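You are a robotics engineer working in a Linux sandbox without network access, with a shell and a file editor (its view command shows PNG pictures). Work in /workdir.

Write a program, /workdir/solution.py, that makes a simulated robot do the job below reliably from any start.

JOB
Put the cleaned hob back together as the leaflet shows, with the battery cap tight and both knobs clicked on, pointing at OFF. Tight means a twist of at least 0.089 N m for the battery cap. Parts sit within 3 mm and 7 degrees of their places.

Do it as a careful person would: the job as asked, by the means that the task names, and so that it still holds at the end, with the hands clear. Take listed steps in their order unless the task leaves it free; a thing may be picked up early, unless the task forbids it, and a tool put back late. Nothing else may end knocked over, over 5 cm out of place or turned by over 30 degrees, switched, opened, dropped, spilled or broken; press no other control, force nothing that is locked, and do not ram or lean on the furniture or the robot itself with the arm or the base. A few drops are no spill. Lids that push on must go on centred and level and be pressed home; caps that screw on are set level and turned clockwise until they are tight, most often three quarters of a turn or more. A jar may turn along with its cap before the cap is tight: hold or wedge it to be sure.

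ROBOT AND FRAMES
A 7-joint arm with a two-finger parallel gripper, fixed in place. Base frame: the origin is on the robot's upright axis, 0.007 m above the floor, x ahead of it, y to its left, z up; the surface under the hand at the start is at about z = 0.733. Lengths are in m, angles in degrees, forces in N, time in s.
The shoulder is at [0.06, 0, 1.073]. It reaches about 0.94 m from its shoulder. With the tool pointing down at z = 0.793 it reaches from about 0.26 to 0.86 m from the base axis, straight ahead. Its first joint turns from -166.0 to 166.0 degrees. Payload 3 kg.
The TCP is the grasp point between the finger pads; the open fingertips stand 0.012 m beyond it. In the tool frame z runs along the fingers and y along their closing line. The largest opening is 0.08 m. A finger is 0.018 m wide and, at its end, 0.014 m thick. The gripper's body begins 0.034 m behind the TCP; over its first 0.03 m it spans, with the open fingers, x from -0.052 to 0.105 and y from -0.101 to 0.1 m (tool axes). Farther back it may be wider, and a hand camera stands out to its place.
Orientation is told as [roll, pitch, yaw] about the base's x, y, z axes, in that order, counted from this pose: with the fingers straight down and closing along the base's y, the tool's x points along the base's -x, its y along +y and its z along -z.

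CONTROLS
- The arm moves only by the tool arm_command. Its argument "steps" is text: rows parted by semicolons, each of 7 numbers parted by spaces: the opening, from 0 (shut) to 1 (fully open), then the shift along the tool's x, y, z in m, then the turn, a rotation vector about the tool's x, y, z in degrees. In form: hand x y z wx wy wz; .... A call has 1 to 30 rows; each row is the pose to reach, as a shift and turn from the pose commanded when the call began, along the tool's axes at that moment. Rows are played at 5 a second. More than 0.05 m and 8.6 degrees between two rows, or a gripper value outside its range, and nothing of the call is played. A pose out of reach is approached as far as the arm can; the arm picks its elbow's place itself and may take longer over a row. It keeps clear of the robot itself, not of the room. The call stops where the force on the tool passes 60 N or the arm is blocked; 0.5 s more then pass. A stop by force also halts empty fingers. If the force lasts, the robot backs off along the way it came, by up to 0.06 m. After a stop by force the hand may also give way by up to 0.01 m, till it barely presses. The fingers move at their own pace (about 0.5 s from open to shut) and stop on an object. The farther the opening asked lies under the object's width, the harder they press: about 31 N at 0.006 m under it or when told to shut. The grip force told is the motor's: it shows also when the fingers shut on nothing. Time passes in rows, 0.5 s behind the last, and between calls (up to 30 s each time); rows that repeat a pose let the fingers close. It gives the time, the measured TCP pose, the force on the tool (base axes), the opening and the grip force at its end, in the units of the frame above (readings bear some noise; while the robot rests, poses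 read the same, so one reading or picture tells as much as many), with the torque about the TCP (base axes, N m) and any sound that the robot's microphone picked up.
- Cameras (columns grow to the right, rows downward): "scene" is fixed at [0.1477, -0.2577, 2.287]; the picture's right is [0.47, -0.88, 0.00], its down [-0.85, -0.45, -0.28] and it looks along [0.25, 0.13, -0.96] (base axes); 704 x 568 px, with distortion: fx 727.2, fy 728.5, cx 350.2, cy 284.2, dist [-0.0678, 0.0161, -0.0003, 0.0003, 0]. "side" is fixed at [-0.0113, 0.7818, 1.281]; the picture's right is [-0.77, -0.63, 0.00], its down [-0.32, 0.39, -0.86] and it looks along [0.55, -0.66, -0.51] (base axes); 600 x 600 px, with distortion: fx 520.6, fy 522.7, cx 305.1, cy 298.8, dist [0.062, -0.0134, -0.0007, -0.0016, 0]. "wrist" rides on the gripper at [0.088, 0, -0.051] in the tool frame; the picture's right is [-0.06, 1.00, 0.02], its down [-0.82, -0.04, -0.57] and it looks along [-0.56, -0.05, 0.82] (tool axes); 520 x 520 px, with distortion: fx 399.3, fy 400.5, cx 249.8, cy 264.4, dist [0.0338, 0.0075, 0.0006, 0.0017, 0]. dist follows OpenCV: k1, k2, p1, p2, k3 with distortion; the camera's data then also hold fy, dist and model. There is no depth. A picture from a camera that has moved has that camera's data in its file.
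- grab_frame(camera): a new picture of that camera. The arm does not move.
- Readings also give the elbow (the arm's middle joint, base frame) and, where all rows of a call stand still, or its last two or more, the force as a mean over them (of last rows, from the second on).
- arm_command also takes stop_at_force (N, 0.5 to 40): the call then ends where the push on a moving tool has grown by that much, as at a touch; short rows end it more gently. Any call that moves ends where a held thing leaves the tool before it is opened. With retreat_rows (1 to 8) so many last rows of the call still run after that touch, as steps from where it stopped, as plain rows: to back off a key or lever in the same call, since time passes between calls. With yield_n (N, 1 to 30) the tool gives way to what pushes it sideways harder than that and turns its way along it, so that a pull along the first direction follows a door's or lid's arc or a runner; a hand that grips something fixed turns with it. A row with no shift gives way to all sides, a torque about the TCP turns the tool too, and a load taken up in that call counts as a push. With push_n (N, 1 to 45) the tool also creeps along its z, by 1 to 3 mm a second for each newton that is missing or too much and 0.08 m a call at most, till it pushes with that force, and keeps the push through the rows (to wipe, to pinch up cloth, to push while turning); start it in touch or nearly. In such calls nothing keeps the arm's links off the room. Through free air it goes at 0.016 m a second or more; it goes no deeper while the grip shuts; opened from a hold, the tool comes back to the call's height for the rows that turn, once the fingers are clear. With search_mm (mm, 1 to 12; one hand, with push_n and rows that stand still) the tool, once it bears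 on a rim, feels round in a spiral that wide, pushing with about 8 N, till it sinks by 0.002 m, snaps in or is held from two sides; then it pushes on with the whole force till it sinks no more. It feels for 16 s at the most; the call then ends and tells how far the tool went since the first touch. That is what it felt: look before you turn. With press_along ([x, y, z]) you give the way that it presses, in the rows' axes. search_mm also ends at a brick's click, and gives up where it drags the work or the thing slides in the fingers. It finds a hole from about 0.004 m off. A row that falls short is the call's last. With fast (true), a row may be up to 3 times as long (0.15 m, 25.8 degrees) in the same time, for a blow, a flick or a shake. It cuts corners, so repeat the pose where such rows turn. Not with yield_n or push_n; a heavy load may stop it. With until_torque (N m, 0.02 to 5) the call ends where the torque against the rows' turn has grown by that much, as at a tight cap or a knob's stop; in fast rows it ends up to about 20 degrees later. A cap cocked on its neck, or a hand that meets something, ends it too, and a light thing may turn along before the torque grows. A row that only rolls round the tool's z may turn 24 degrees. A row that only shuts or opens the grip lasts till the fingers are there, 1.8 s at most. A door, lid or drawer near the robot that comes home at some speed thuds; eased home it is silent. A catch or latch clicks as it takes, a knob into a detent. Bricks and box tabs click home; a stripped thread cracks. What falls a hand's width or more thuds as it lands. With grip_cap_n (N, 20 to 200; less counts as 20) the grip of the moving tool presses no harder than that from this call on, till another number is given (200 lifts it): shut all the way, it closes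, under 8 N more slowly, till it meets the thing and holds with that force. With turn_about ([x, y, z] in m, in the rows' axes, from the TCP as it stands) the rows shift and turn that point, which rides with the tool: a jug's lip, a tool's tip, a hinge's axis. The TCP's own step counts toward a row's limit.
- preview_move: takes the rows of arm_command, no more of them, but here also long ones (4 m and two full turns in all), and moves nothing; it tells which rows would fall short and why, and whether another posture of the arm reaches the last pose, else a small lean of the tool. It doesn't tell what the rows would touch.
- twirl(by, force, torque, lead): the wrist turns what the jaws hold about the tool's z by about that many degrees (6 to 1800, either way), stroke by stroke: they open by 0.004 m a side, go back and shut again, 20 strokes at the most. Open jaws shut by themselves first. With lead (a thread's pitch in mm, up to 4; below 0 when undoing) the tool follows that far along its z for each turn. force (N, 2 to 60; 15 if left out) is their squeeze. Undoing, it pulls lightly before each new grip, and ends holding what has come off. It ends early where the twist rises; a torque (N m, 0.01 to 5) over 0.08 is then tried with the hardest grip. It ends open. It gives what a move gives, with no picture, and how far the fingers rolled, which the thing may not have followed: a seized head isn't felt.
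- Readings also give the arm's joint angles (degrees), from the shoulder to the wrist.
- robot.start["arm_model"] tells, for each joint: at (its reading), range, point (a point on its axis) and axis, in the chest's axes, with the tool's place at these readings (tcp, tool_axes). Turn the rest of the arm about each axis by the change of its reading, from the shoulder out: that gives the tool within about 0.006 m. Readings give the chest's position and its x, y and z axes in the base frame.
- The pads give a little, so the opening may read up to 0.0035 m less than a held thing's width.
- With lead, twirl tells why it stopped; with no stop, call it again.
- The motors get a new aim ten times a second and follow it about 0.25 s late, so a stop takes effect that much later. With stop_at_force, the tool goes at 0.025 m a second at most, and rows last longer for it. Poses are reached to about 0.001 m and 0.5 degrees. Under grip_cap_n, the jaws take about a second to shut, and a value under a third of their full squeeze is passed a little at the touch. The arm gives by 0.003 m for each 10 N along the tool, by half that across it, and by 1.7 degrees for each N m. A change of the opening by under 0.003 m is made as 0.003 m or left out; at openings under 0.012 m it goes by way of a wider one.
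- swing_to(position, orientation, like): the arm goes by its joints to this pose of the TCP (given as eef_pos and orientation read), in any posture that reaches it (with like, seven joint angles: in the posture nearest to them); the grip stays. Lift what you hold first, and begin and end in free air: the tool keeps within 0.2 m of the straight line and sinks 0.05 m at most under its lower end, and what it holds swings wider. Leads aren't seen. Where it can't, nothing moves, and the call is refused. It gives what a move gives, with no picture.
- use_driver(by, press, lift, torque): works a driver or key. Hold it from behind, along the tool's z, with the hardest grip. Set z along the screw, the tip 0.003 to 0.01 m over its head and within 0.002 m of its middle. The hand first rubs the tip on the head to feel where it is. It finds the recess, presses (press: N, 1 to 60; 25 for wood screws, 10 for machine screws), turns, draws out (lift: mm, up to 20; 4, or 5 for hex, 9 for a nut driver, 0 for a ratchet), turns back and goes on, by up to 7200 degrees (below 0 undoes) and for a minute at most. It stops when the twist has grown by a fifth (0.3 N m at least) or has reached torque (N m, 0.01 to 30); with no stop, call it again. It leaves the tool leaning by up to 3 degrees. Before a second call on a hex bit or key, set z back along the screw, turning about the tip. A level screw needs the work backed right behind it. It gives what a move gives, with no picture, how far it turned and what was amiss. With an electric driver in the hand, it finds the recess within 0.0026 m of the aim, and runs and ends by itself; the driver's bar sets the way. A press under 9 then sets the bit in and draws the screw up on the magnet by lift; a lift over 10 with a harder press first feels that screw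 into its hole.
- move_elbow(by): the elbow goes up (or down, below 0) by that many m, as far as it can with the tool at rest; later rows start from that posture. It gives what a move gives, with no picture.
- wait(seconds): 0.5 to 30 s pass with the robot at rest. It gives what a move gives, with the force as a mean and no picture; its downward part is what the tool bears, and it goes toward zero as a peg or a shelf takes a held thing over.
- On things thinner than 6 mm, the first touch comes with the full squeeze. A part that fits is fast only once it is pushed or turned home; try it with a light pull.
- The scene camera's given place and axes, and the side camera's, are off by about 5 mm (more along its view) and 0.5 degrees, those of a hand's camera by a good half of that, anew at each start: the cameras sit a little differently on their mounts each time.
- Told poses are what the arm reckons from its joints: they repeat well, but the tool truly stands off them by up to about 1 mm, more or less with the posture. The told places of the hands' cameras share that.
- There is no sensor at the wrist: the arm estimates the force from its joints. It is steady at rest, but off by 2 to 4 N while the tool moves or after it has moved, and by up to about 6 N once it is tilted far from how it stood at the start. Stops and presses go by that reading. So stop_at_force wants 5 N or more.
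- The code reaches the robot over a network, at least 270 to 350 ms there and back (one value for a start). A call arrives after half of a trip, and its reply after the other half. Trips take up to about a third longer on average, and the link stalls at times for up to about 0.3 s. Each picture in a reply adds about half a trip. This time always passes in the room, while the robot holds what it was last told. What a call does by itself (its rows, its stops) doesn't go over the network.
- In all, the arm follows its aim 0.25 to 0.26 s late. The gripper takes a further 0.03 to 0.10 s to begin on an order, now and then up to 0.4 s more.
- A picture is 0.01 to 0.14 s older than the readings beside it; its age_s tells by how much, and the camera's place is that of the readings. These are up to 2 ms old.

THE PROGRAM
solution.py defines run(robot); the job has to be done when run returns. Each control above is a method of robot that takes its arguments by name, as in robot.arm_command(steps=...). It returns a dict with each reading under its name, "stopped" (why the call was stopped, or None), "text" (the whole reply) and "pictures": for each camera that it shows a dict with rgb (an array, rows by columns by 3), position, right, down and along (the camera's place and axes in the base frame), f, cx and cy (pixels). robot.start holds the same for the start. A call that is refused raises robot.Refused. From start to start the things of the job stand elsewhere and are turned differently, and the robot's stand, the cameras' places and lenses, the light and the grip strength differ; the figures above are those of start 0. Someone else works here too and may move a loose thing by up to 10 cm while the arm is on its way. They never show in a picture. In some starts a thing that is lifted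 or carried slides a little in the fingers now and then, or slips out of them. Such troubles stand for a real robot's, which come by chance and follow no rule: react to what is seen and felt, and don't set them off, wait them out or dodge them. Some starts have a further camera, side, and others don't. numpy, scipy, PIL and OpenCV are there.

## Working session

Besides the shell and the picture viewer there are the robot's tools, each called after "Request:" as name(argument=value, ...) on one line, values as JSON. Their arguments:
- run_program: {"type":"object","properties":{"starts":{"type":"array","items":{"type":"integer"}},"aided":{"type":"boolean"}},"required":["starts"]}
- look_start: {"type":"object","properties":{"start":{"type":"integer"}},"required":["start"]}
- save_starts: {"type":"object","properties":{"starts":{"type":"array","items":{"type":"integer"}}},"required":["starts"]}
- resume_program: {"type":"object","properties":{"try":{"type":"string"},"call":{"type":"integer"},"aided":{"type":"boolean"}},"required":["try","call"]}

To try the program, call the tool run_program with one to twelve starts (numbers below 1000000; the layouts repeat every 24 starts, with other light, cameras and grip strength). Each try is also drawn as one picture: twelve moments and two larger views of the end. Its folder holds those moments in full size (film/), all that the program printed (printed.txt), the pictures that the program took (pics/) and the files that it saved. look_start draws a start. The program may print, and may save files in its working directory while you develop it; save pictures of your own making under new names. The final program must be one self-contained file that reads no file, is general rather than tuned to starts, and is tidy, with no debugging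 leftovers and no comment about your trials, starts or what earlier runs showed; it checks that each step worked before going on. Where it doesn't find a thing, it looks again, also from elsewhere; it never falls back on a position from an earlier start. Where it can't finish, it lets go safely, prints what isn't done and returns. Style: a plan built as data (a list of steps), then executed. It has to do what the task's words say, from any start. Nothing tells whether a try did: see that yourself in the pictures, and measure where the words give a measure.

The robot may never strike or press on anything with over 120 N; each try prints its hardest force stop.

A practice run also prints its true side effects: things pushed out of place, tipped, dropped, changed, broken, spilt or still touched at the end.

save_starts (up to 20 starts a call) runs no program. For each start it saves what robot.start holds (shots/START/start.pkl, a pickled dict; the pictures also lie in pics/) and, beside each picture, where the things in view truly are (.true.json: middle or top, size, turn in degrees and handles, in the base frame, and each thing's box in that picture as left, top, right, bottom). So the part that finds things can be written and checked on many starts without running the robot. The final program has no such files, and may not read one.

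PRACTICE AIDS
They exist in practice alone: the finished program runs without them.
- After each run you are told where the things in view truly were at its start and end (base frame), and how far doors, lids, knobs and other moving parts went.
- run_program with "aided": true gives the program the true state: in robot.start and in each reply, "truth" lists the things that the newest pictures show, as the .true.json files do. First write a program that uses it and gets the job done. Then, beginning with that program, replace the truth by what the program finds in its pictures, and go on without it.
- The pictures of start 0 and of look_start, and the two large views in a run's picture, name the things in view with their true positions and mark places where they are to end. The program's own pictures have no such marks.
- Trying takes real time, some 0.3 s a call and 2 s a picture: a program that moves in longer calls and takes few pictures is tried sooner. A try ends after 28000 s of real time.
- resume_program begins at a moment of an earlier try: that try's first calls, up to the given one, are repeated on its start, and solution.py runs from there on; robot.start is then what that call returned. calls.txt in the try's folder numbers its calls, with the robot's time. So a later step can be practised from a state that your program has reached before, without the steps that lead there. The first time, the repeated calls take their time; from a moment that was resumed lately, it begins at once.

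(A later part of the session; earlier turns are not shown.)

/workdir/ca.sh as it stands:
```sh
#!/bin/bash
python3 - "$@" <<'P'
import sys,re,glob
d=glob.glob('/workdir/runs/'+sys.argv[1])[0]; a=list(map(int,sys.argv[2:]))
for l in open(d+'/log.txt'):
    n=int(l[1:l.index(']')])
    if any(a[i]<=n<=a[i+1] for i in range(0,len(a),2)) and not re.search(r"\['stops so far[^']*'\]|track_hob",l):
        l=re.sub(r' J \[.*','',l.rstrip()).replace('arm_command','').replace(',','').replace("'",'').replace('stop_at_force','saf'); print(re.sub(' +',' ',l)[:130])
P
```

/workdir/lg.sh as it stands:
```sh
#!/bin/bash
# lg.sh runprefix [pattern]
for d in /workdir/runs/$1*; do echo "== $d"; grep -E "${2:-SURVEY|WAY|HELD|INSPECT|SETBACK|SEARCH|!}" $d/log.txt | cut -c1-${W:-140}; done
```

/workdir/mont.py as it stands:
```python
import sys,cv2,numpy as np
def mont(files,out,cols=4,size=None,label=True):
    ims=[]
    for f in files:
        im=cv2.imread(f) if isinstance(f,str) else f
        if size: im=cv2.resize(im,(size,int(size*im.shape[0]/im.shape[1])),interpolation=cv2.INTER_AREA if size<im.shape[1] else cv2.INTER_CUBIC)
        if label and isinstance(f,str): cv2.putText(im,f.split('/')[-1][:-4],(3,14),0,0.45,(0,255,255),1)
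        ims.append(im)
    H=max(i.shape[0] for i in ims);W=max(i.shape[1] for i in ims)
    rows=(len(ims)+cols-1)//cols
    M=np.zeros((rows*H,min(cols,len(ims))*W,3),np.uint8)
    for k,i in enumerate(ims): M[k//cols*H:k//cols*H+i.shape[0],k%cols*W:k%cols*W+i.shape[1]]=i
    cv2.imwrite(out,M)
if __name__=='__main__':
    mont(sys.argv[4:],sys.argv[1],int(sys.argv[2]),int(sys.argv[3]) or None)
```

Request:
run_program(starts=[125,126,127,128,130,131,133,135,136])

```text
start 125: the program ran to its end; ended at 1146 s after 542 calls; force stops 0; side effects: none; picture: runs/031_start125/film.png
truly, at the start (base frame, m): demonstration hob middle [0.485, 0.046, 0.792], turned -90.0 degrees; wide-holed drip bowl middle [0.612, 0.382, 0.753], turned -101.0 degrees; large burner head middle [0.723, 0.545, 0.755], turned -40.0 degrees; large flame ring middle [0.719, 0.217, 0.752], turned -24.0 degrees; large burner cap middle [0.688, 0.11, 0.753], turned 140.0 degrees; pan support middle [0.42, 0.434, 0.774], turned -96.0 degrees; narrow-holed drip bowl middle [0.543, -0.375, 0.753], turned -95.0 degrees; small burner head middle [0.773, 0.335, 0.755], turned -113.0 degrees; small flame ring middle [0.708, -0.164, 0.752], turned 117.0 degrees; small burner cap middle [0.65, -0.431, 0.753], turned -150.0 degrees; pan support middle [0.348, -0.294, 0.774], turned -96.0 degrees; spark battery middle [0.479, -0.46, 0.77], turned 117.0 degrees; gas knob middle [0.56, -0.532, 0.759], turned -172.0 degrees; gas knob middle [0.546, 0.577, 0.759], turned -24.0 degrees; battery cap middle [0.374, 0.587, 0.758], turned -29.0 degrees
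truly, at the end (base frame, m): demonstration hob middle [0.484, 0.047, 0.792], turned -90.0 degrees; wide-holed drip bowl middle [0.523, 0.147, 0.819], turned -147.0 degrees; large burner head middle [0.522, 0.146, 0.827], turned -90.0 degrees; large flame ring middle [0.522, 0.146, 0.837], turned -158.0 degrees; large burner cap middle [0.523, 0.146, 0.844], turned 50.0 degrees; pan support middle [0.521, 0.146, 0.841], turned -90.0 degrees; narrow-holed drip bowl middle [0.522, -0.053, 0.819], turned -47.0 degrees; small burner head middle [0.523, -0.052, 0.827], turned -90.0 degrees; small flame ring middle [0.523, -0.051, 0.837], turned 103.0 degrees; small burner cap middle [0.523, -0.052, 0.844], turned -119.0 degrees; pan support middle [0.522, -0.052, 0.841], turned -90.0 degrees; spark battery middle [0.382, 0.047, 0.808], turned 169.0 degrees; gas knob middle [0.382, -0.052, 0.827], turned -92.0 degrees; gas knob middle [0.382, 0.146, 0.827], turned -92.0 degrees; battery cap middle [0.382, 0.047, 0.826], turned 121.0 degrees
The hob is back together.

start 126: the program ran to its end; ended at 1590 s after 713 calls; force stops 0; side effects: none; picture: runs/031_start126/film.png
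truly, at the start (base frame, m): demonstration hob middle [0.407, 0.091, 0.782], turned -84.0 degrees; wide-holed drip bowl middle [0.586, -0.24, 0.742], turned -75.0 degrees; large burner head middle [0.654, 0.571, 0.745], turned 116.0 degrees; large flame ring middle [0.646, -0.375, 0.741], turned 112.0 degrees; large burner cap middle [0.8, 0.43, 0.743], turned -102.0 degrees; pan support middle [0.365, 0.457, 0.764], turned -88.0 degrees; narrow-holed drip bowl middle [0.551, 0.465, 0.742], turned -93.0 degrees; small burner head middle [0.762, -0.264, 0.745], turned -174.0 degrees; small flame ring middle [0.648, -0.016, 0.741], turned 165.0 degrees; small burner cap middle [0.722, 0.539, 0.743], turned -25.0 degrees; pan support middle [0.413, -0.263, 0.764], turned 180.0 degrees; spark battery middle [0.424, -0.441, 0.76], turned -28.0 degrees; gas knob middle [0.439, 0.601, 0.748], turned 141.0 degrees; gas knob middle [0.514, -0.378, 0.748], turned 74.0 degrees; battery cap middle [0.503, 0.642, 0.747], turned 50.0 degrees
truly, at the end (base frame, m): demonstration hob middle [0.382, 0.037, 0.782], turned -93.0 degrees; wide-holed drip bowl middle [0.426, 0.137, 0.81], turned -28.0 degrees; large burner head middle [0.425, 0.136, 0.818], turned -92.0 degrees; large flame ring middle [0.425, 0.136, 0.828], turned 158.0 degrees; large burner cap middle [0.424, 0.136, 0.836], turned 151.0 degrees; pan support middle [0.425, 0.137, 0.832], turned -93.0 degrees; narrow-holed drip bowl middle [0.416, -0.066, 0.81], turned -158.0 degrees; small burner head middle [0.415, -0.066, 0.818], turned -93.0 degrees; small flame ring middle [0.415, -0.066, 0.828], turned 27.0 degrees; small burner cap middle [0.414, -0.067, 0.836], turned 151.0 degrees; pan support middle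 [0.417, -0.065, 0.832], turned 177.0 degrees; spark battery middle [0.278, 0.042, 0.798], turned -1.0 degrees; gas knob middle [0.282, 0.144, 0.818], turned -94.0 degrees; gas knob middle [0.273, -0.06, 0.818], turned -94.0 degrees; battery cap middle [0.278, 0.042, 0.817], turned -143.0 degrees
Setback: the hob has moved.
Setback: the battery cap is no longer where it was.
Setback: the hob has moved.
The hob is back together.

start 127: the program ran to its end; ended at 1511 s after 652 calls; force stops 0; side effects: none; picture: runs/031_start127/film.png
truly, at the start (base frame, m): demonstration hob middle [0.431, 0.036, 0.784], turned -89.0 degrees; wide-holed drip bowl middle [0.637, 0.346, 0.746], turned -173.0 degrees; large burner head middle [0.65, 0.116, 0.748], turned 93.0 degrees; large flame ring middle [0.625, 0.478, 0.745], turned -158.0 degrees; large burner cap middle [0.717, -0.153, 0.746], turned -84.0 degrees; pan support middle [0.35, 0.384, 0.767], turned -84.0 degrees; narrow-holed drip bowl middle [0.659, -0.35, 0.746], turned -97.0 degrees; small burner head middle [0.706, -0.498, 0.748], turned 42.0 degrees; small flame ring middle [0.464, 0.499, 0.745], turned 33.0 degrees; small burner cap middle [0.787, 0.386, 0.746], turned 100.0 degrees; pan support middle [0.429, -0.298, 0.767], turned -85.0 degrees; spark battery middle [0.445, -0.525, 0.762], turned -155.0 degrees; gas knob middle [0.358, 0.522, 0.751], turned -109.0 degrees; gas knob middle [0.529, -0.477, 0.751], turned 135.0 degrees; battery cap middle [0.859, -0.34, 0.75], turned -115.0 degrees
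truly, at the end (base frame, m): demonstration hob middle [0.43, 0.037, 0.784], turned -89.0 degrees; wide-holed drip bowl middle [0.467, 0.135, 0.811], turned 152.0 degrees; large burner head middle [0.467, 0.136, 0.819], turned -86.0 degrees; large flame ring middle [0.468, 0.136, 0.829], turned 142.0 degrees; large burner cap middle [0.468, 0.136, 0.836], turned -54.0 degrees; pan support middle [0.467, 0.136, 0.832], turned -89.0 degrees; narrow-holed drip bowl middle [0.469, -0.06, 0.811], turned -87.0 degrees; small burner head middle [0.469, -0.061, 0.819], turned -89.0 degrees; small flame ring middle [0.47, -0.061, 0.829], turned -67.0 degrees; small burner cap middle [0.469, -0.061, 0.836], turned -79.0 degrees; pan support middle [0.468, -0.061, 0.832], turned -89.0 degrees; spark battery middle [0.329, 0.036, 0.8], turned -141.0 degrees; gas knob middle [0.328, 0.134, 0.818], turned -91.0 degrees; gas knob middle [0.33, -0.062, 0.818], turned -88.0 degrees; battery cap middle [0.329, 0.036, 0.818], turned 60.0 degrees
Setback: the arm stopped: stopped in row 17: the held thing left the tool; the commanded pose is now the measured one.
The hob is back together.

start 128: the program ran to its end; ended at 1446 s after 662 calls; force stops 0; side effects: none; picture: runs/031_start128/film.png
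truly, at the start (base frame, m): demonstration hob middle [0.45, -0.033, 0.778], turned -101.0 degrees; wide-holed drip bowl middle [0.636, 0.307, 0.738], turned 156.0 degrees; large burner head middle [0.655, 0.002, 0.74], turned 27.0 degrees; large flame ring middle [0.86, 0.225, 0.737], turned 65.0 degrees; large burner cap middle [0.698, -0.164, 0.738], turned -88.0 degrees; pan support middle [0.425, 0.33, 0.76], turned 86.0 degrees; narrow-holed drip bowl middle [0.669, -0.486, 0.738], turned -88.0 degrees; small burner head middle [0.683, -0.339, 0.74], turned -180.0 degrees; small flame ring middle [0.697, 0.414, 0.737], turned 96.0 degrees; small burner cap middle [0.594, -0.639, 0.738], turned -78.0 degrees; pan support middle [0.355, -0.394, 0.76], turned -96.0 degrees; spark battery middle [0.292, -0.576, 0.756], turned -28.0 degrees; gas knob middle [0.362, -0.546, 0.744], turned 93.0 degrees; gas knob middle [0.618, 0.502, 0.744], turned -85.0 degrees; battery cap middle [0.493, 0.514, 0.743], turned -68.0 degrees
truly, at the end (base frame, m): demonstration hob middle [0.448, -0.031, 0.778], turned -102.0 degrees; wide-holed drip bowl middle [0.507, 0.061, 0.806], turned 127.0 degrees; large burner head middle [0.506, 0.061, 0.814], turned -102.0 degrees; large flame ring middle [0.506, 0.061, 0.824], turned -55.0 degrees; large burner cap middle [0.506, 0.061, 0.832], turned -55.0 degrees; pan support middle [0.507, 0.06, 0.828], turned 79.0 degrees; narrow-holed drip bowl middle [0.466, -0.139, 0.806], turned -69.0 degrees; small burner head middle [0.466, -0.138, 0.814], turned -101.0 degrees; small flame ring middle [0.466, -0.138, 0.824], turned 38.0 degrees; small burner cap middle [0.466, -0.137, 0.832], turned -176.0 degrees; pan support middle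 [0.466, -0.139, 0.828], turned -101.0 degrees; spark battery middle [0.345, -0.01, 0.794], turned 48.0 degrees; gas knob middle [0.325, -0.11, 0.814], turned -100.0 degrees; gas knob middle [0.366, 0.09, 0.814], turned -103.0 degrees; battery cap middle [0.345, -0.01, 0.813], turned -71.0 degrees
Setback: the small burner head is no longer where it was.
Setback: the arm stopped: stopped in row 15: the held thing left the tool; the commanded pose is now the measured one.
The hob is back together.

start 130: the program ran to its end; ended at 1351 s after 643 calls; force stops 3, the hardest at 60 N; side effects: none; picture: runs/031_start130/film.png
truly, at the start (base frame, m): demonstration hob middle [0.467, -0.057, 0.792], turned -92.0 degrees; wide-holed drip bowl middle [0.638, 0.27, 0.75], turned -165.0 degrees; large burner head middle [0.642, -0.555, 0.753], turned -138.0 degrees; large flame ring middle [0.698, -0.283, 0.749], turned -170.0 degrees; large burner cap middle [0.727, 0.047, 0.751], turned -167.0 degrees; pan support middle [0.399, 0.279, 0.773], turned -93.0 degrees; narrow-holed drip bowl middle [0.612, -0.401, 0.75], turned -75.0 degrees; small burner head middle [0.616, 0.544, 0.753], turned -9.0 degrees; small flame ring middle [0.678, -0.124, 0.749], turned 120.0 degrees; small burner cap middle [0.831, -0.389, 0.751], turned 80.0 degrees; pan support middle [0.43, -0.405, 0.773], turned -95.0 degrees; spark battery middle [0.298, -0.419, 0.769], turned 61.0 degrees; gas knob middle [0.41, 0.507, 0.756], turned -109.0 degrees; gas knob middle [0.467, -0.63, 0.756], turned -143.0 degrees; battery cap middle [0.524, 0.364, 0.755], turned -72.0 degrees
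truly, at the end (base frame, m): demonstration hob middle [0.466, -0.055, 0.792], turned -93.0 degrees; wide-holed drip bowl middle [0.512, 0.047, 0.82], turned 176.0 degrees; large burner head middle [0.511, 0.048, 0.829], turned -96.0 degrees; large flame ring middle [0.512, 0.048, 0.839], turned -142.0 degrees; large burner cap middle [0.512, 0.048, 0.847], turned -155.0 degrees; pan support middle [0.512, 0.048, 0.843], turned -92.0 degrees; narrow-holed drip bowl middle [0.502, -0.163, 0.82], turned -35.0 degrees; small burner head middle [0.502, -0.162, 0.829], turned -93.0 degrees; small flame ring middle [0.503, -0.162, 0.839], turned -18.0 degrees; small burner cap middle [0.503, -0.162, 0.847], turned -58.0 degrees; pan support middle [0.503, -0.162, 0.843], turned -92.0 degrees; spark battery middle [0.359, -0.051, 0.809], turned 110.0 degrees; gas knob middle [0.363, 0.054, 0.828], turned -95.0 degrees; gas knob middle [0.354, -0.155, 0.828], turned -95.0 degrees; battery cap middle [0.358, -0.051, 0.827], turned -150.0 degrees
Setback: the narrow-holed drip bowl doesn't sit right.
Setback: the knob is no longer where it was.
Setback: the knob doesn't go into its seat.
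The hob is back together.

start 131: the program ran to its end; ended at 1240 s after 547 calls; force stops 1, the hardest at 97 N; side effects: none; picture: runs/031_start131/film.png
truly, at the start (base frame, m): demonstration hob middle [0.438, 0.101, 0.798], turned -91.0 degrees; wide-holed drip bowl middle [0.667, -0.211, 0.757], turned -108.0 degrees; large burner head middle [0.692, -0.044, 0.759], turned -41.0 degrees; large flame ring middle [0.784, -0.2, 0.756], turned -116.0 degrees; large burner cap middle [0.638, 0.139, 0.757], turned -135.0 degrees; pan support middle [0.343, 0.452, 0.779], turned -85.0 degrees; narrow-holed drip bowl middle [0.587, 0.458, 0.757], turned -95.0 degrees; small burner head middle [0.725, -0.34, 0.759], turned -169.0 degrees; small flame ring middle [0.747, 0.422, 0.756], turned 99.0 degrees; small burner cap middle [0.403, 0.592, 0.757], turned 158.0 degrees; pan support middle [0.369, -0.333, 0.779], turned -170.0 degrees; spark battery middle [0.346, -0.479, 0.775], turned 10.0 degrees; gas knob middle [0.584, -0.478, 0.763], turned -154.0 degrees; gas knob middle [0.895, -0.147, 0.763], turned 126.0 degrees; battery cap middle [0.259, 0.585, 0.762], turned 105.0 degrees
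truly, at the end (base frame, m): demonstration hob middle [0.445, 0.095, 0.798], turned -91.0 degrees; wide-holed drip bowl middle [0.487, 0.199, 0.827], turned -46.0 degrees; large burner head middle [0.485, 0.198, 0.835], turned -90.0 degrees; large flame ring middle [0.487, 0.197, 0.846], turned -87.0 degrees; large burner cap middle [0.487, 0.198, 0.853], turned 134.0 degrees; pan support middle [0.343, 0.452, 0.779], turned -85.0 degrees; narrow-holed drip bowl middle [0.485, -0.012, 0.827], turned -148.0 degrees; small burner head middle [0.484, -0.012, 0.835], turned -88.0 degrees; small flame ring middle [0.485, -0.013, 0.846], turned 153.0 degrees; small burner cap middle [0.486, -0.013, 0.853], turned 105.0 degrees; pan support middle [0.369, -0.333, 0.779], turned -170.0 degrees; spark battery middle [0.337, 0.095, 0.815], turned 115.0 degrees; gas knob middle [0.584, -0.478, 0.763], turned -154.0 degrees; gas knob middle [0.895, -0.147, 0.763], turned 126.0 degrees; battery cap middle [0.336, 0.096, 0.834], turned 54.0 degrees; hob leaflet middle [0.872, 0.141, 0.887], turned -87.0 degrees
Setback: the arm stopped: stopped in row 4: the held thing left the tool; the commanded pose is now the measured one.
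Setback: the hob has moved.
Setback: the battery cap is no longer where it was.
Setback: the hand can't get at the knob.
Setback: the hand can't get at the knob.
Setback: the hand can't get at the knob.
Setback: the hand can't get at the knob.
Setback: the hand can't get at the knob.
Setback: the hand can't get at the knob.
Setback: the hand can't get at the knob.
Setback: the hand can't get at the knob.
Setback: the hand can't get at the knob.
Setback: the hand can't get at the knob.
Setback: the hand can't get at the knob.
Setback: the hand can't get at the knob.
Not done: seat the knob, press the knob, seat the knob, press the knob, seat the pan support, seat the pan support

start 133: the program ran to its end; ended at 1213 s after 513 calls; force stops 0; side effects: none; picture: runs/031_start133/film.png
truly, at the start (base frame, m): demonstration hob middle [0.529, 0.058, 0.791], turned -94.0 degrees; wide-holed drip bowl middle [0.658, -0.285, 0.75], turned -95.0 degrees; large burner head middle [0.712, -0.427, 0.752], turned 89.0 degrees; large flame ring middle [0.506, 0.554, 0.749], turned -103.0 degrees; large burner cap middle [0.758, 0.487, 0.75], turned -20.0 degrees; pan support middle [0.458, 0.405, 0.772], turned -80.0 degrees; narrow-holed drip bowl middle [0.644, 0.373, 0.75], turned -91.0 degrees; small burner head middle [0.777, 0.164, 0.752], turned -34.0 degrees; small flame ring middle [0.664, 0.603, 0.749], turned -48.0 degrees; small burner cap middle [0.801, -0.047, 0.75], turned -104.0 degrees; pan support middle [0.464, -0.325, 0.772], turned -178.0 degrees; spark battery middle [0.646, -0.409, 0.768], turned -20.0 degrees; gas knob middle [0.418, 0.537, 0.756], turned -135.0 degrees; gas knob middle [0.91, -0.26, 0.756], turned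 -72.0 degrees; battery cap middle [0.555, -0.48, 0.755], turned -63.0 degrees
truly, at the end (base frame, m): demonstration hob middle [0.53, 0.057, 0.791], turned -93.0 degrees; wide-holed drip bowl middle [0.576, 0.159, 0.819], turned -93.0 degrees; large burner head middle [0.575, 0.158, 0.828], turned -93.0 degrees; large flame ring middle [0.576, 0.158, 0.838], turned -152.0 degrees; large burner cap middle [0.576, 0.158, 0.845], turned -159.0 degrees; pan support middle [0.458, 0.405, 0.772], turned -80.0 degrees; narrow-holed drip bowl middle [0.563, -0.049, 0.819], turned 133.0 degrees; small burner head middle [0.562, -0.05, 0.828], turned -93.0 degrees; small flame ring middle [0.563, -0.05, 0.838], turned 128.0 degrees; small burner cap middle [0.564, -0.049, 0.845], turned -107.0 degrees; pan support middle [0.464, -0.325, 0.772], turned -178.0 degrees; spark battery middle [0.422, 0.063, 0.807], turned 23.0 degrees; gas knob middle [0.429, 0.167, 0.827], turned -95.0 degrees; gas knob middle [0.91, -0.26, 0.756], turned -72.0 degrees; battery cap middle [0.423, 0.063, 0.826], turned 55.0 degrees
Setback: the narrow-holed drip bowl doesn't sit right.
Setback: the hand can't get at the knob.
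Setback: the hand can't get at the knob.
Setback: the hand can't get at the knob.
Setback: the hand can't get at the knob.
Setback: the hand can't get at the knob.
Setback: the hand can't get at the knob.
Setback: the hand can't get at the knob.
Setback: the hand can't get at the knob.
Setback: the hand can't get at the knob.
Setback: the hand can't get at the knob.
Setback: the hand can't get at the knob.
Setback: the hand can't get at the knob.
Not done: seat the knob, press the knob, seat the pan support, seat the pan support

start 135: the program ran to its end; ended at 1118 s after 529 calls; force stops 0; side effects: none; picture: runs/031_start135/film.png
truly, at the start (base frame, m): demonstration hob middle [0.478, 0.063, 0.78], turned -75.0 degrees; wide-holed drip bowl middle [0.612, -0.269, 0.74], turned -107.0 degrees; large burner head middle [0.706, 0.228, 0.743], turned -150.0 degrees; large flame ring middle [0.756, -0.159, 0.739], turned 19.0 degrees; large burner cap middle [0.501, 0.646, 0.741], turned 140.0 degrees; pan support middle [0.389, 0.388, 0.762], turned -78.0 degrees; narrow-holed drip bowl middle [0.649, 0.41, 0.74], turned -95.0 degrees; small burner head middle [0.699, -0.38, 0.743], turned -1.0 degrees; small flame ring middle [0.555, -0.383, 0.739], turned -83.0 degrees; small burner cap middle [0.521, 0.439, 0.741], turned -52.0 degrees; pan support middle [0.41, -0.286, 0.762], turned 93.0 degrees; spark battery middle [0.519, -0.294, 0.758], turned 143.0 degrees; gas knob middle [0.773, -0.482, 0.746], turned 73.0 degrees; gas knob middle [0.457, 0.521, 0.746], turned -96.0 degrees; battery cap middle [0.284, 0.541, 0.745], turned 109.0 degrees
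truly, at the end (base frame, m): demonstration hob middle [0.479, 0.062, 0.78], turned -75.0 degrees; wide-holed drip bowl middle [0.49, 0.169, 0.807], turned -65.0 degrees; large burner head middle [0.49, 0.17, 0.815], turned -75.0 degrees; large flame ring middle [0.491, 0.17, 0.826], turned 33.0 degrees; large burner cap middle [0.491, 0.169, 0.833], turned 110.0 degrees; pan support middle [0.489, 0.17, 0.829], turned -75.0 degrees; narrow-holed drip bowl middle [0.542, -0.025, 0.807], turned -124.0 degrees; small burner head middle [0.542, -0.025, 0.815], turned -71.0 degrees; small flame ring middle [0.543, -0.025, 0.826], turned -53.0 degrees; small burner cap middle [0.544, -0.025, 0.833], turned -67.0 degrees; pan support middle [0.543, -0.026, 0.829], turned 105.0 degrees; spark battery middle [0.378, 0.035, 0.796], turned 179.0 degrees; gas knob middle [0.405, -0.062, 0.815], turned -76.0 degrees; gas knob middle [0.352, 0.132, 0.815], turned -76.0 degrees; battery cap middle [0.379, 0.035, 0.814], turned 175.0 degrees
Setback: the arm stopped: stopped in row 3: the held thing left the tool; the commanded pose is now the measured one.
The hob is back together.

start 136: the program ran to its end; ended at 1132 s after 528 calls; force stops 0; side effects: none; picture: runs/031_start136/film.png
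truly, at the start (base frame, m): demonstration hob middle [0.488, 0.022, 0.793], turned -100.0 degrees; wide-holed drip bowl middle [0.679, 0.377, 0.753], turned -87.0 degrees; large burner head middle [0.628, -0.434, 0.755], turned 6.0 degrees; large flame ring middle [0.753, 0.073, 0.752], turned -38.0 degrees; large burner cap middle [0.759, 0.541, 0.753], turned -2.0 degrees; pan support middle [0.48, 0.421, 0.774], turned -93.0 degrees; narrow-holed drip bowl middle [0.73, -0.253, 0.753], turned -76.0 degrees; small burner head middle [0.754, -0.507, 0.755], turned 94.0 degrees; small flame ring middle [0.729, -0.075, 0.752], turned -85.0 degrees; small burner cap middle [0.814, 0.231, 0.753], turned -92.0 degrees; pan support middle [0.436, -0.331, 0.774], turned -73.0 degrees; spark battery middle [0.393, -0.504, 0.77], turned 70.0 degrees; gas knob middle [0.506, 0.565, 0.758], turned -24.0 degrees; gas knob middle [0.607, 0.477, 0.758], turned -91.0 degrees; battery cap middle [0.554, -0.288, 0.758], turned -159.0 degrees
truly, at the end (base frame, m): demonstration hob middle [0.487, 0.023, 0.793], turned -101.0 degrees; wide-holed drip bowl middle [0.543, 0.114, 0.82], turned -50.0 degrees; large burner head middle [0.543, 0.115, 0.828], turned -101.0 degrees; large flame ring middle [0.544, 0.116, 0.838], turned -64.0 degrees; large burner cap middle [0.544, 0.115, 0.845], turned -148.0 degrees; pan support middle [0.544, 0.115, 0.842], turned -101.0 degrees; narrow-holed drip bowl middle [0.506, -0.083, 0.82], turned -53.0 degrees; small burner head middle [0.505, -0.082, 0.828], turned -102.0 degrees; small flame ring middle [0.504, -0.082, 0.838], turned -111.0 degrees; small burner cap middle [0.504, -0.082, 0.845], turned -119.0 degrees; pan support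 middle [0.506, -0.083, 0.842], turned -10.0 degrees; spark battery middle [0.385, 0.043, 0.809], turned 135.0 degrees; gas knob middle [0.366, -0.056, 0.828], turned -103.0 degrees; gas knob middle [0.404, 0.142, 0.828], turned -103.0 degrees; battery cap middle [0.385, 0.043, 0.827], turned 162.0 degrees
Setback: the large burner head is no longer where it was.
The hob is back together.
```

```bash
cd /workdir; sort -n /tmp/mem.txt | head -1; for d in runs/031*; do echo $d $(grep STROKE $d/log.txt | awk '{print $3}' | tr '\n' ' ') $(grep -c REACH $d/log.txt); done; W=150 ./lg.sh 031_start131 "SETBACK|WAY (none )?(knob|battery)|!|INSPECT battery" | head -30; W=150 ./lg.sh 031_start126 "SETBACK|WAY battery|!|INSPECT battery" | head -30; ls runs/031_start125
```

```text
1411
runs/031_start125 -0.09 -0.08 0.01 0.12 0.03 0.05 -0.01 0.02 -0.02 0.05 0.65 0.82 0
runs/031_start126 -0.03 0.00 0.02 0.01 0.03 -0.01 0.05 0.09 0.06 0.00 0.98 0.04 0.09 0.25 0.00 -0.05 -0.07 0.00 0.24 0.08 0.18 0.06 -0.02 0.17 0.91 0.98 0
runs/031_start127 0.01 0.00 0.01 0.00 -0.04 0.01 0.03 0.04 0.07 0.04 1.35 0.82 0
runs/031_start128 -0.01 -0.01 0.07 -0.07 0.04 0.00 -0.04 0.00 0.92 1.26 0
runs/031_start130 0.00 -0.02 0.01 0.08 0.07 0.00 0.05 0.01 0.06 -0.02 1.14 0.43 0
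runs/031_start131 0.05 0.02 -0.06 0.05 0.02 0.01 -0.01 0.00 0.03 0.32 0.64 0
runs/031_start133 -0.01 0.01 0.01 0.00 0.01 -0.08 -0.16 0.02 0.69 0.66 0
runs/031_start135 -0.02 -0.02 -0.02 0.02 0.00 0.00 -0.01 0.49 0.07 0.07 0.63 0.55 0
runs/031_start136 -0.01 0.02 0.06 0.00 -0.04 0.07 0.08 0.01 0.02 0.05 0.62 0.66 0
== /workdir/runs/031_start131
[139]   ! ['stopped in row 4: the held thing left the tool; the commanded pose is '] 
[139] SETBACK in carry the arm stopped: stopped in row 4: the held thing left the tool; the commanded pose is now the measured one
[272] WAY battery [ 344.6 -478.5  749.8] cost 6 width 14 lean 10>10 twist 24->48 slack 212 cpu 0.8 [   0. -108.  -12.]
[297] INSPECT battery True [0.8 0.5 0.2] [0.4 0.  0. ]
[297] WAY battery cap [259.5 584.7 749.8] cost 13 width 30 lean 15>15 twist 39->-32 slack 138 cpu 1.1 [   0.  -108.     7.8]
[315]   ! ['stopped in row 1: the force on the tool passed its limit at 97 N (the '] 
[322] SETBACK in track_hob the hob has moved
[350] WAY battery cap [329.2 102.9 825.1] cost 24 width 30 lean 15>15 twist -62->46 slack 22 cpu 1.1 [   0.  -108.     7.8]
[368] SETBACK in pinch the battery cap is no longer where it was
[370] WAY battery cap [336.8  95.1 827.1] cost 20 width 30 lean 42>10 twist 81->46 slack 21 cpu 1.2 [   0.  -108.     7.8]
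[387]   ! ['stopped in row 4: the force on the tool changed by as much as was aske'] 
[392]   ! ['stopped in row 4: the force on the tool changed by as much as was aske'] 
[397]   ! ['stopped in row 4: the force on the tool changed by as much as was aske'] 
[409] INSPECT battery cap True [-0.2 -0.1 -0.7] [-0.   0.3 -0. ]
[425]   ! ['stopped in row 4: the torque grew by the amount asked; the commanded p'] 
[438]   ! ['stopped in row 14: the torque grew by the amount asked; the commanded '] 
[459]   ! ['stopped in row 8: the torque grew by the amount asked; the commanded p'] 
[474] INSPECT battery cap True [-0.3 -0.1 -0.7] [-0.1  0.7  0.1]
[474] WAY none knob [ 894.8 -147.1  749.8] 0
[478] SETBACK in pinch the hand can't get at the knob
[480] WAY none knob [ 894.7 -147.2  749.7] 0
[484] SETBACK in pinch the hand can't get at the knob
[486] WAY none knob [ 895.  -147.2  749.7] 0
[490] SETBACK in pinch the hand can't get at the knob
[492] WAY none knob [ 895.  -147.3  749.7] 0
[496] SETBACK in pinch the hand can't get at the knob
[498] WAY none knob [ 894.6 -147.3  749.7] 0
[502] SETBACK in pinch the hand can't get at the knob
[504] WAY none knob [ 894.9 -147.2  749.7] 0
== /workdir/runs/031_start126
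[249] WAY battery [ 424.  -441.8  735.5] cost 9 width 14 lean 15>15 twist 46->13 slack 188 cpu 0.8 [   0. -108.  -12.]
[273] INSPECT battery True [ 0.8 -0.  -0.3] [ 0.6 -0.6  0. ]
[273] WAY battery cap [503.5 642.4 735.5] cost 19 width 30 lean 25>25 twist 100->-7 slack 24 cpu 1.4 [   0.  -108.     7.8]
[300] INSPECT battery cap True [ 0.1  0.2 -0.2] [0.9 0.1 0. ]
[316]   ! ['stopped in row 3: the torque grew by the amount asked; the commanded p'] 
[349]   ! ['stopped in row 14: the torque grew by the amount asked; the commanded '] 
[358]   ! ['stopped in row 21: the held thing left the tool; the commanded pose is'] 
[417] SETBACK in track_hob the hob has moved
[461] SETBACK in pinch the battery cap is no longer where it was
[463] WAY battery cap [279.9  40.7 803.5] cost 27 width 30 lean 35>35 twist 40->12 slack 40 cpu 0.9 [   0.  -108.     7.8]
[492] SETBACK in track_hob the hob has moved
[532]   ! ['stopped in row 4: the torque grew by the amount asked; the commanded p'] 
[547] INSPECT battery cap True [-0.3 -0.3 -0.8] [-0.7  0.9 -0.1]
[585]   ! ['heard: snap'] 
[656]   ! ['heard: snap'] 
calls.txt
film
film.png
log.txt
pics
printed.txt
solution.py
survey.pkl
```

```bash
cd /workdir && ./ca.sh 031_start131 303 320; echo; ./ca.sh 031_start126 343 366
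```

```text
[303] . {saf: 9} 632.6 [0.2585 0.5843 0.807] [0.0 15.1 110.1] F [-0.9 -0.4 0.3] M -0.06 o 0.0398
[304] fit measure 2 search 0 d [-0.3 0.6 -1.1] [0. 0. 0.] sup 1.00/1.00 n 188
[305] . 634.6 [0.2595 0.585 0.794] [0.0 15.1 110.1] F [0.6 0.1 0.9] M 0.1 o 0.0398
[306] . {saf: 7} 638.4 [0.2592 0.5847 0.7658] [0.1 14.8 109.8] F [0.3 0.6 0.9] M -0.13 o 0.0398
[307] . 639.8 [0.2592 0.5847 0.7658] [0.1 14.8 109.8] F [0.3 0.5 0.8] M -0.13 o 0.0299
[308] . 641.1 [0.2592 0.5845 0.7857] [0.1 14.8 109.8] F [-0.1 0.5 -0.2] M 0.04 o 0.0299
[309] . 647.0 [0.3763 0.2012 0.87] [1.9 9.7 16.3] F [-0.3 -0.5 0.4] M -0.05 o 0.0299
[310] . 649.0 [0.3284 0.1021 0.8951] [0.2 15.1 -11.6] F [1.4 0.2 -0.9] M -0.05 o 0.0299
[311] fit follow 1 search 0 d [-0.2 0.4 -0.2] [0. 0. 0.] sup 0.98/0.98 n 45
[311] fit follow 1 search 45 d [-0.2 0.4 -0.2] [0. 0. 0.] sup 0.98/0.98 n 45
[311] fit follow 1 search 45 d [-0.5 0.4 -0.2] [ 0. -1.5 0. ] sup 0.98/0.98 n 45
[311] HELD battery cap [-0.2 0.4 -0.2] [0. 0. 0.]
[312] . 651.3 [0.3293 0.1023 0.861] [0.2 14.5 -11.6] F [1.1 -0.1 0.2] M -0.02 o 0.0299
[313] . {saf: 7} 653.5 [0.329 0.102 0.8481] [0.2 14.7 -11.6] F [0.8 -0.2 1.2] M -0.06 o 0.0299
[314] . {saf: 7} 655.1 [0.329 0.1024 0.8444] [0.2 14.8 -11.5] F [0.8 -0.1 0.0] M -0.09 o 0.0299
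[315] . 656.1 [0.3281 0.1025 0.8446] [0.3 15.1 -11.3] F [-0.8 -2.5 -0.5] M -0.05 o 0.0394
[315] ! [stopped in row 1: the force on the tool passed its limit at 97 N (the ]
[316] . 657.3 [0.3278 0.1014 0.8445] [0.0 15.0 -11.5] F [-1.8 -4.0 1.0] M -0.04 o 0.0367
[317] . 659.1 [0.3285 0.1023 0.8693] [0.2 14.9 -11.3] F [-0.4 -0.2 -1.2] M -0.09 o 0.0364
[318] . 660.2 [0.3271 0.1024 0.9348] [0.2 14.8 -11.3] F [2.0 -0.5 -1.3] M -0.18 o 0.0364
[319] . 661.6 [0.3272 0.1024 0.9346] [0.2 14.9 -11.3] F [1.9 -1.2 -1.1] M -0.22 o 0.0799

[343] . 767.7 [0.3055 0.0865 0.8253] [-0.3 25.1 58.2] F [-1.9 -2.0 -1.0] M 0.15 o 0.036
[343] STROKE 0.09 []
[344] . 769.2 [0.3054 0.0865 0.8254] [-0.3 25.1 58.1] F [-2.2 -1.8 -0.9] M 0.15 o 0.0279
[345] . {until_torque: 0.30000000000000004} 774.3 [0.3082 0.0782 0.8248] [-0.6 25.2 -21.6] F [-7.4 -6.7 0.3] M -0.01 o 0.0279
[346] . 776.1 [0.3083 0.0781 0.8248] [-0.6 25.3 -21.6] F [-2.6 0.1 -1.1] M -0.07 o 0.036
[347] . 780.0 [0.3067 0.0873 0.8247] [-0.3 25.3 58.2] F [-2.0 -1.1 -0.4] M 0.04 o 0.036
[347] STROKE 0.06 []
[348] . 781.5 [0.306 0.0872 0.8245] [-0.4 25.3 57.9] F [-3.8 0.1 0.1] M 0.04 o 0.0276
[349] . {until_torque: 0.30000000000000004} 785.9 [0.3094 0.082 0.8243] [-0.7 25.2 10.7] F [-1.9 -0.5 -2.6] M 0.07 o 0.0276
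[349] ! [stopped in row 14: the torque grew by the amount asked; the commanded ]
[350] . 787.2 [0.3094 0.0818 0.8243] [-0.6 25.2 8.9] F [-2.2 -0.5 -2.6] M 0.01 o 0.0276
[351] . 788.6 [0.3094 0.0818 0.8243] [-0.6 25.2 8.9] F [-2.1 -0.1 -2.5] M 0.01 o 0.0357
[352] . 791.4 [0.3065 0.0867 0.8248] [-0.2 25.0 58.2] F [0.1 -0.2 -1.5] M -0.01 o 0.0357
[352] STROKE 0.00 []
[353] . 792.9 [0.3057 0.0868 0.8246] [-0.1 25.0 58.0] F [-2.8 1.7 -0.6] M 0.01 o 0.0279
[354] . {until_torque: 0.30000000000000004} 798.0 [0.3102 0.0776 0.8242] [-0.2 25.5 -19.7] F [-5.0 -4.2 -1.2] M 1.01 o 0.0279
[355] . 799.7 [0.3102 0.0775 0.8242] [-0.1 25.5 -19.9] F [-2.0 0.3 -2.4] M 0.03 o 0.036
[356] . 803.6 [0.3078 0.0875 0.8247] [-0.4 25.1 57.4] F [-1.6 -0.8 -0.3] M 0.15 o 0.036
[356] STROKE 0.98 []
[357] . 805.0 [0.3069 0.0883 0.8247] [-0.4 25.2 57.2] F [-4.3 1.2 0.1] M 0.17 o 0.0276
[358] . {until_torque: 0.30000000000000004} 810.4 [0.3151 0.0759 0.8252] [-0.1 24.6 -22.2] F [0.0 -0.8 -1.9] M -0.04 o 0.0
[358] ! [stopped in row 21: the held thing left the tool; the commanded pose is]
[359] . 811.7 [0.3151 0.0757 0.8252] [-0.1 24.7 -24.1] F [-0.9 -0.6 -1.5] M -0.09 o 0.0
[360] . 813.3 [0.3141 0.0757 0.8251] [-0.1 24.7 -24.1] F [-1.5 -0.4 -1.2] M -0.13 o 0.036
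[361] . 817.4 [0.311 0.0927 0.8264] [-0.5 24.6 57.4] F [6.3 12.5 -3.5] M -0.15 o 0.036
[361] STROKE 0.04 []
[362] . 818.9 [0.3089 0.0911 0.8256] [-0.4 24.9 57.9] F [0.8 9.7 -1.3] M -0.06 o 0.0
[363] . {until_torque: 0.30000000000000004} 823.9 [0.3125 0.0767 0.8235] [-0.2 24.9 -22.1] F [1.7 -3.4 -4.1] M -0.01 o 0.0
[364] . 825.7 [0.3128 0.0765 0.8235] [-0.2 24.8 -22.1] F [-1.2 0.1 -1.5] M -0.1 o 0.036
[365] . 829.6 [0.3074 0.0909 0.8238] [-0.3 24.7 58.0] F [-0.1 7.4 -8.1] M -0.07 o 0.0363
[365] STROKE 0.09 []
[366] . 831.0 [0.3068 0.09 0.8253] [0.0 25.1 58.3] F [-1.8 3.8 -3.3] M 0.12 o 0.0
```

```bash
cd /workdir && cat show.py; python3 show.py 031_start131 311 323; ./ca.sh 031_start131 350 400 | grep -v "fit follow" | cut -c1-120 | head -60
```

```text
import sys,glob,cv2,numpy as np
from mont import mont
d=glob.glob('/workdir/runs/'+sys.argv[1])[0]
n=[int(l.split()[0]) for l in open(d+'/calls.txt') if 'grab_frame' in l]
files=dict(zip(n,sorted(glob.glob(d+'/pics/*wrist.png'),key=lambda f:int(f.split('/')[-1].split('_')[0]))[1:]))
a=list(map(int,sys.argv[2:])); ims=[]
for k in files:
    if any(a[i]<=k<=a[i+1] for i in range(0,len(a),2)):
        im=cv2.imread(files[k]); cv2.putText(im,str(k),(5,30),0,1,(0,255,0),2); ims.append(im)
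mont(ims,'/workdir/v/show.png',min(4,len(ims)),380 if len(ims)>2 else 520)
[350] WAY battery cap [329.2 102.9 825.1] cost 24 width 30 lean 15>15 twist -62->46 slack 22 cpu 1.1 [ 0. -108. 7.8]
[351] . 716.1 [0.4431 0.1085 1.1097] [0.0 0.3 -175.9] F [-0.8 0.7 0.6] M 0.05 o 0.0799
[352] . swing_to 722.0 [0.4809 0.1606 1.1097] [-0.1 14.8 -41.1] F [0.7 -1.6 -0.7] M 0.24 o 0.0799
[353] . 725.3 [0.3287 0.104 0.9317] [0.1 15.4 -41.5] F [-0.2 -0.4 -0.2] M 0.04 o 0.0799
[354] fit measure 1 search 20 d [2. 0.2 0. ] [0. 0. 0.] sup 0.49/0.49 n 94
[355] . 727.3 [0.3288 0.104 0.9319] [0.1 15.4 -41.5] F [-0.1 -0.4 -0.3] M 0.01 o 0.0401
[356] . {saf: 9} 730.3 [0.3305 0.103 0.882] [-0.1 15.0 -41.4] F [1.7 -0.7 0.7] M 0.01 o 0.0401
[357] fit measure 2 search 0 d [-0.3 0.5 1.2] [0. 0. 0.] sup 0.44/0.34 n 188
[358] . 733.2 [0.3681 0.1178 1.1105] [0.2 0.1 -41.3] F [0.9 0.2 -0.1] M -0.07 o 0.0799
[359] . swing_to 735.5 [0.4592 0.2067 1.11] [0.0 11.8 -69.1] F [0.5 -0.2 -0.1] M -0.02 o 0.0799
[360] . 738.8 [0.3055 0.1283 0.9899] [0.0 12.3 -69.1] F [0.7 0.7 1.0] M -0.12 o 0.0799
[362] . 744.5 [0.391 0.129 0.9731] [-14.9 34.0 -10.9] F [0.2 -0.1 -1.6] M -0.03 o 0.0799
[363] . 747.2 [0.427 0.1243 0.9653] [0.3 52.0 21.2] F [0.4 -2.3 -1.7] M -0.28 o 0.0799
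[365] . 750.6 [0.3064 0.0785 0.99] [0.1 12.0 20.8] F [0.7 -0.7 -0.9] M -0.06 o 0.0799
[367] . 755.5 [0.3572 0.0783 0.9903] [0.1 12.0 110.8] F [-0.2 -1.0 -0.4] M -0.12 o 0.0799
[368] askew 4 [331.2 103.1 819.8] (array([336.8 95.1 827.1]) 32 np.float64(0.97))
[368] SEARCH search_near battery cap [([337.0 95.0 827.0] 32)] cpu 8
[368] SETBACK in pinch the battery cap is no longer where it was
[369] . 764.1 [0.3571 0.0783 0.9903] [0.1 12.0 110.7] F [-0.1 -0.9 -0.4] M -0.11 o 0.0799
[370] . 766.1 [0.3566 0.0785 1.04] [0.1 12.0 110.7] F [-0.1 0.3 -0.1] M -0.08 o 0.0799
[370] WAY battery cap [336.8 95.1 827.1] cost 20 width 30 lean 42>10 twist 81->46 slack 21 cpu 1.2 [ 0. -108. 7.8]
[371] . 768.6 [0.3778 0.0841 1.1101] [-0.3 0.1 110.8] F [0.4 0.3 0.8] M 0.07 o 0.0799
[372] . swing_to 770.9 [0.481 0.1581 1.1098] [-11.2 40.5 97.5] F [-0.9 0.8 0.9] M 0.03 o 0.0799
[373] . 774.0 [0.3325 0.1026 0.931] [-11.5 40.6 97.4] F [-0.6 1.6 0.2] M 0.08 o 0.0799
[374] fit measure 1 search 20 d [-0.3 0.2 -1.8] [ 0.3 0.4 -0.4] sup 1.00/1.00 n 93
[375] . 776.0 [0.3326 0.1025 0.9311] [-11.4 40.6 97.9] F [-2.0 0.2 -0.1] M 0.23 o 0.0401
[376] . {saf: 9} 778.1 [0.3323 0.1025 0.8958] [-11.0 40.3 97.7] F [-0.6 0.0 0.8] M 0.15 o 0.0401
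[377] fit measure 2 search 0 d [0. 0.1 0.2] [0.9 0.5 0.6] sup 0.99/0.98 n 186
[378] . 780.1 [0.3326 0.1029 0.8843] [-10.6 39.6 98.4] F [-0.1 1.8 0.5] M 0.16 o 0.0401
[379] . {saf: 7} 785.3 [0.3329 0.1032 0.8412] [-10.3 39.1 98.6] F [0.7 0.7 -0.2] M 0.0 o 0.0401
[380] . {saf: 7} 786.3 [0.3329 0.1025 0.8398] [-10.3 39.1 98.5] F [0.1 -0.2 1.7] M 0.08 o 0.0401
[381] . 787.6 [0.3329 0.1026 0.8398] [-10.3 39.1 98.6] F [-0.2 -0.2 1.6] M 0.1 o 0.0299
[382] . 789.0 [0.3324 0.1024 0.8595] [-10.2 39.1 98.6] F [-0.3 1.3 0.1] M -0.22 o 0.0299
[383] . 793.7 [0.337 0.0945 0.8951] [-0.1 9.9 64.5] F [1.7 -0.6 -1.5] M -0.11 o 0.0299
[384] HELD battery cap [ 0.4 0.2 -0.8] [0. 0. 0.]
[385] . 796.1 [0.3368 0.094 0.8586] [-0.1 9.9 64.5] F [-0.4 -0.8 1.1] M 0.14 o 0.0299
[386] . {saf: 7} 798.1 [0.3373 0.0935 0.847] [-0.1 9.9 64.5] F [-1.1 0.0 0.0] M 0.2 o 0.0299
[387] . {saf: 7} 799.7 [0.3373 0.0945 0.8462] [-0.1 9.9 64.5] F [1.6 1.1 0.1] M 0.16 o 0.0299
[387] ! [stopped in row 4: the force on the tool changed by as much as was aske]
[388] . 802.2 [0.338 0.0939 0.8945] [-0.1 9.9 64.5] F [-0.5 -1.1 -1.3] M -0.11 o 0.0299
[389] HELD battery cap [ 0.2 -0. -0.1] [0. 0. 0.]
[390] . 804.6 [0.3378 0.0947 0.8591] [0.3 9.7 64.6] F [1.1 -0.5 0.5] M 0.02 o 0.0299
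[391] . {saf: 7} 806.8 [0.3375 0.095 0.8474] [-0.1 9.9 64.5] F [0.0 -1.3 -0.4] M -0.04 o 0.0299
[392] . {saf: 7} 808.4 [0.338 0.0949 0.8461] [-0.1 10.0 64.6] F [-0.2 0.9 1.5] M -0.01 o 0.0299
[392] ! [stopped in row 4: the force on the tool changed by as much as was aske]
[393] . 810.2 [0.3371 0.0943 0.895] [-0.1 10.0 64.6] F [0.4 1.1 -1.0] M -0.01 o 0.0299
[394] HELD battery cap [ 0. -0. -0.] [0. 0. 0.]
[395] . 812.6 [0.3373 0.0929 0.8589] [0.3 9.7 64.7] F [1.0 0.1 0.4] M -0.08 o 0.0299
[396] . {saf: 7} 814.8 [0.3371 0.0932 0.8465] [0.3 9.7 64.7] F [-0.9 -0.3 -0.6] M 0.06 o 0.0299
[397] . {saf: 7} 816.4 [0.3372 0.0931 0.8464] [0.2 9.4 64.7] F [-1.1 -0.3 -0.2] M 0.04 o 0.0299
[397] ! [stopped in row 4: the force on the tool changed by as much as was aske]
[398] . 818.2 [0.3362 0.0932 0.8954] [0.2 9.4 64.7] F [-0.5 -0.9 -0.4] M 0.02 o 0.0299
[399] HELD battery cap [ 0. 0. -0.] [0. 0. 0.]
[400] . 820.6 [0.3378 0.0956 0.8592] [-0.2 9.8 64.6] F [0.1 -0.2 0.7] M -0.01 o 0.0299
```

View /workdir/v/show.png

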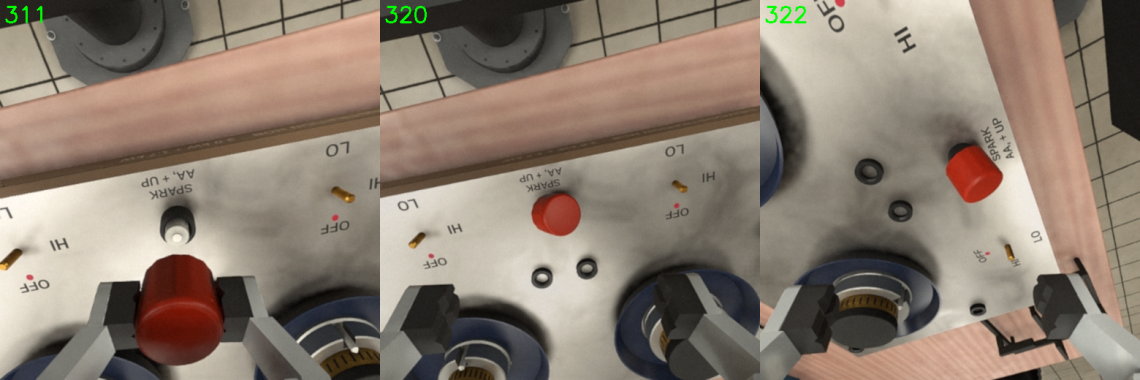

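```bash
cd /workdir && python3 - <<'EOF'
import glob,re
for f in sorted(glob.glob('runs/0*/log.txt')):
    L=open(f).read().split('\n'); way=''
    for i,l in enumerate(L):
        if ' WAY ' in l: way=re.sub(r'\[.*?\]','',l)[:62]
        if 'passed its limit' in l:
            prev=[x for x in L[:i] if '   .' in x][-2:]
            print(f.split('/')[1],l.split()[0],re.search(r'at \d+ N',l)[0],way,[re.search(r' o ([\d.]+)',p)[1] for p in prev], re.search(r'F \[.*?\]',prev[0])[0])
EOF
W=130 ./lg.sh 031_start130 "SETBACK|WAY (none )?(knob)|!|INSPECT (knob|narrow)" | sed 's/the force on the tool changed by.*/touch/' | head -40
```

```text
016_start120 [303] at 60 N  WAY battery cap  cost 3 width 30 lean 0 twist 46->46 slack 10 ['0.0272', '0.0272'] F [0.1, -1.5, -0.7]
019_start122 [177] at 69 N  WAY battery cap  cost 124 width 30 lean 40>49 twist 51->74 sl ['0.0801', '0.0796'] F [-4.0, -1.1, 1.1]
019_start122 [282] at 60 N  WAY small burner cap  cost 0 width 43 lean 0>0 twist 44->42 s ['0.0407', '0.0407'] F [-3.4, -0.6, -1.9]
020_start130 [780] at 81 N  WAY battery cap  cost 12 width 30 lean 0>0 twist 147->43 slac ['0.0288', '0.0288'] F [0.2, 0.6, 0.2]
027_start131 [3] at 74 N  ['0.0292', '0.0292'] F [0.3, 0.7, -0.9]
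031_start130 [425] at 60 N  WAY knob  cost 3 width 33 lean 5>5 twist 31->77 slack 230 cpu ['0.0335', '0.0335'] F [-0.3, -1.4, 0.4]
031_start130 [429] at 60 N  WAY knob  cost 3 width 33 lean 5>5 twist 31->77 slack 230 cpu ['0.0335', '0.0335'] F [-0.2, -1.3, -0.2]
031_start130 [437] at 60 N  WAY knob  cost 3 width 33 lean 5>5 twist 31->77 slack 230 cpu ['0.0335', '0.0335'] F [1.0, -0.1, 1.2]
031_start131 [315] at 97 N  WAY battery cap  cost 13 width 30 lean 15>15 twist 39->-32 sl ['0.0299', '0.0394'] F [0.8, -0.1, 0.0]
== /workdir/runs/031_start130
[101] INSPECT narrow-holed drip bowl False [ 2.1 -2.1  5.4] [ 0.9 -1.3  0. ]
[101] SETBACK in seat the narrow-holed drip bowl doesn't sit right
[127] INSPECT narrow-holed drip bowl True [0.8 0.4 0.4] [ 0.7 -0.6  0. ]
[169]   ! ['stopped in row 5: touch
[340]   ! ['stopped in row 11: the torque grew by the amount asked; the commanded '] 
[353]   ! ['stopped in row 21: the torque grew by the amount asked; the commanded '] 
[378]   ! ['stopped in row 3: the torque grew by the amount asked; the commanded p'] 
[389] WAY knob [411.1 508.5 744. ] cost 2 width 33 lean 0>0 twist 16->77 slack 180 cpu 0.3 [-105.  -108.     3.3]
[407] SETBACK in pinch the knob is no longer where it was
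[409] WAY knob [423.7 415.5 744. ] cost 3 width 33 lean 5>5 twist 31->77 slack 230 cpu 0.3 [-105.  -108.     3.3]
[425]   ! ['stopped in row 6: the force on the tool passed its limit at 60 N (the '] 
[429]   ! ['stopped in row 4: the force on the tool passed its limit at 60 N (the '] 
[433]   ! ['stopped in row 6: touch
[437]   ! ['stopped in row 4: the force on the tool passed its limit at 60 N (the '] 
[441]   ! ['stopped in row 6: touch
[445]   ! ['stopped in row 4: touch
[449]   ! ['stopped in row 5: touch
[453]   ! ['stopped in row 5: touch
[454] SETBACK in carry the knob doesn't go into its seat
[463] WAY knob [423.3 415.2 744.4] cost 21 width 33 lean 35>35 twist 33->77 slack 134 cpu 0.6 [-105.  -108.     3.3]
[479]   ! ['stopped in row 5: touch
[483]   ! ['stopped in row 5: touch
[487]   ! ['stopped in row 5: touch
[491]   ! ['stopped in row 5: touch
[495]   ! ['stopped in row 5: touch
[499]   ! ['stopped in row 6: touch
[512] INSPECT knob True [ 0.2 -0.3 -0.7] [-0.4  0.2  0.1]
[512] WAY knob [363.4  54.9 816.6] cost 4 width 33 lean 5>5 twist 77->77 slack 17 cpu 0.3 [-105. -108.    2.]
[529]   ! ['heard: snap'] 
[537] INSPECT knob True [ 0.1 -0.1 -0.9] [ 0.6 -0.1 -1.5]
[537] WAY knob [ 468.8 -631.2  744. ] cost 1 width 33 lean 0>0 twist 93->115 slack 48 cpu 0.3 [ 105.  -108.     3.3]
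[554]   ! ['stopped in row 5: touch
[558]   ! ['stopped in row 5: touch
[563]   ! ['stopped in row 5: touch
[570] INSPECT knob True [-0.1 -0.1 -0.6] [ 0.2 -0.6 -1.6]
[570] WAY knob [ 355.1 -156.1  817.1] cost 1 width 33 lean 0>0 twist 114->115 slack 38 cpu 0.3 [ 105. -108.    2.]
[586]   ! ['heard: snap'] 
[594] INSPECT knob True [-0.1 -0.2 -0.3] [ 0.2 -0.6 -1.4]
```

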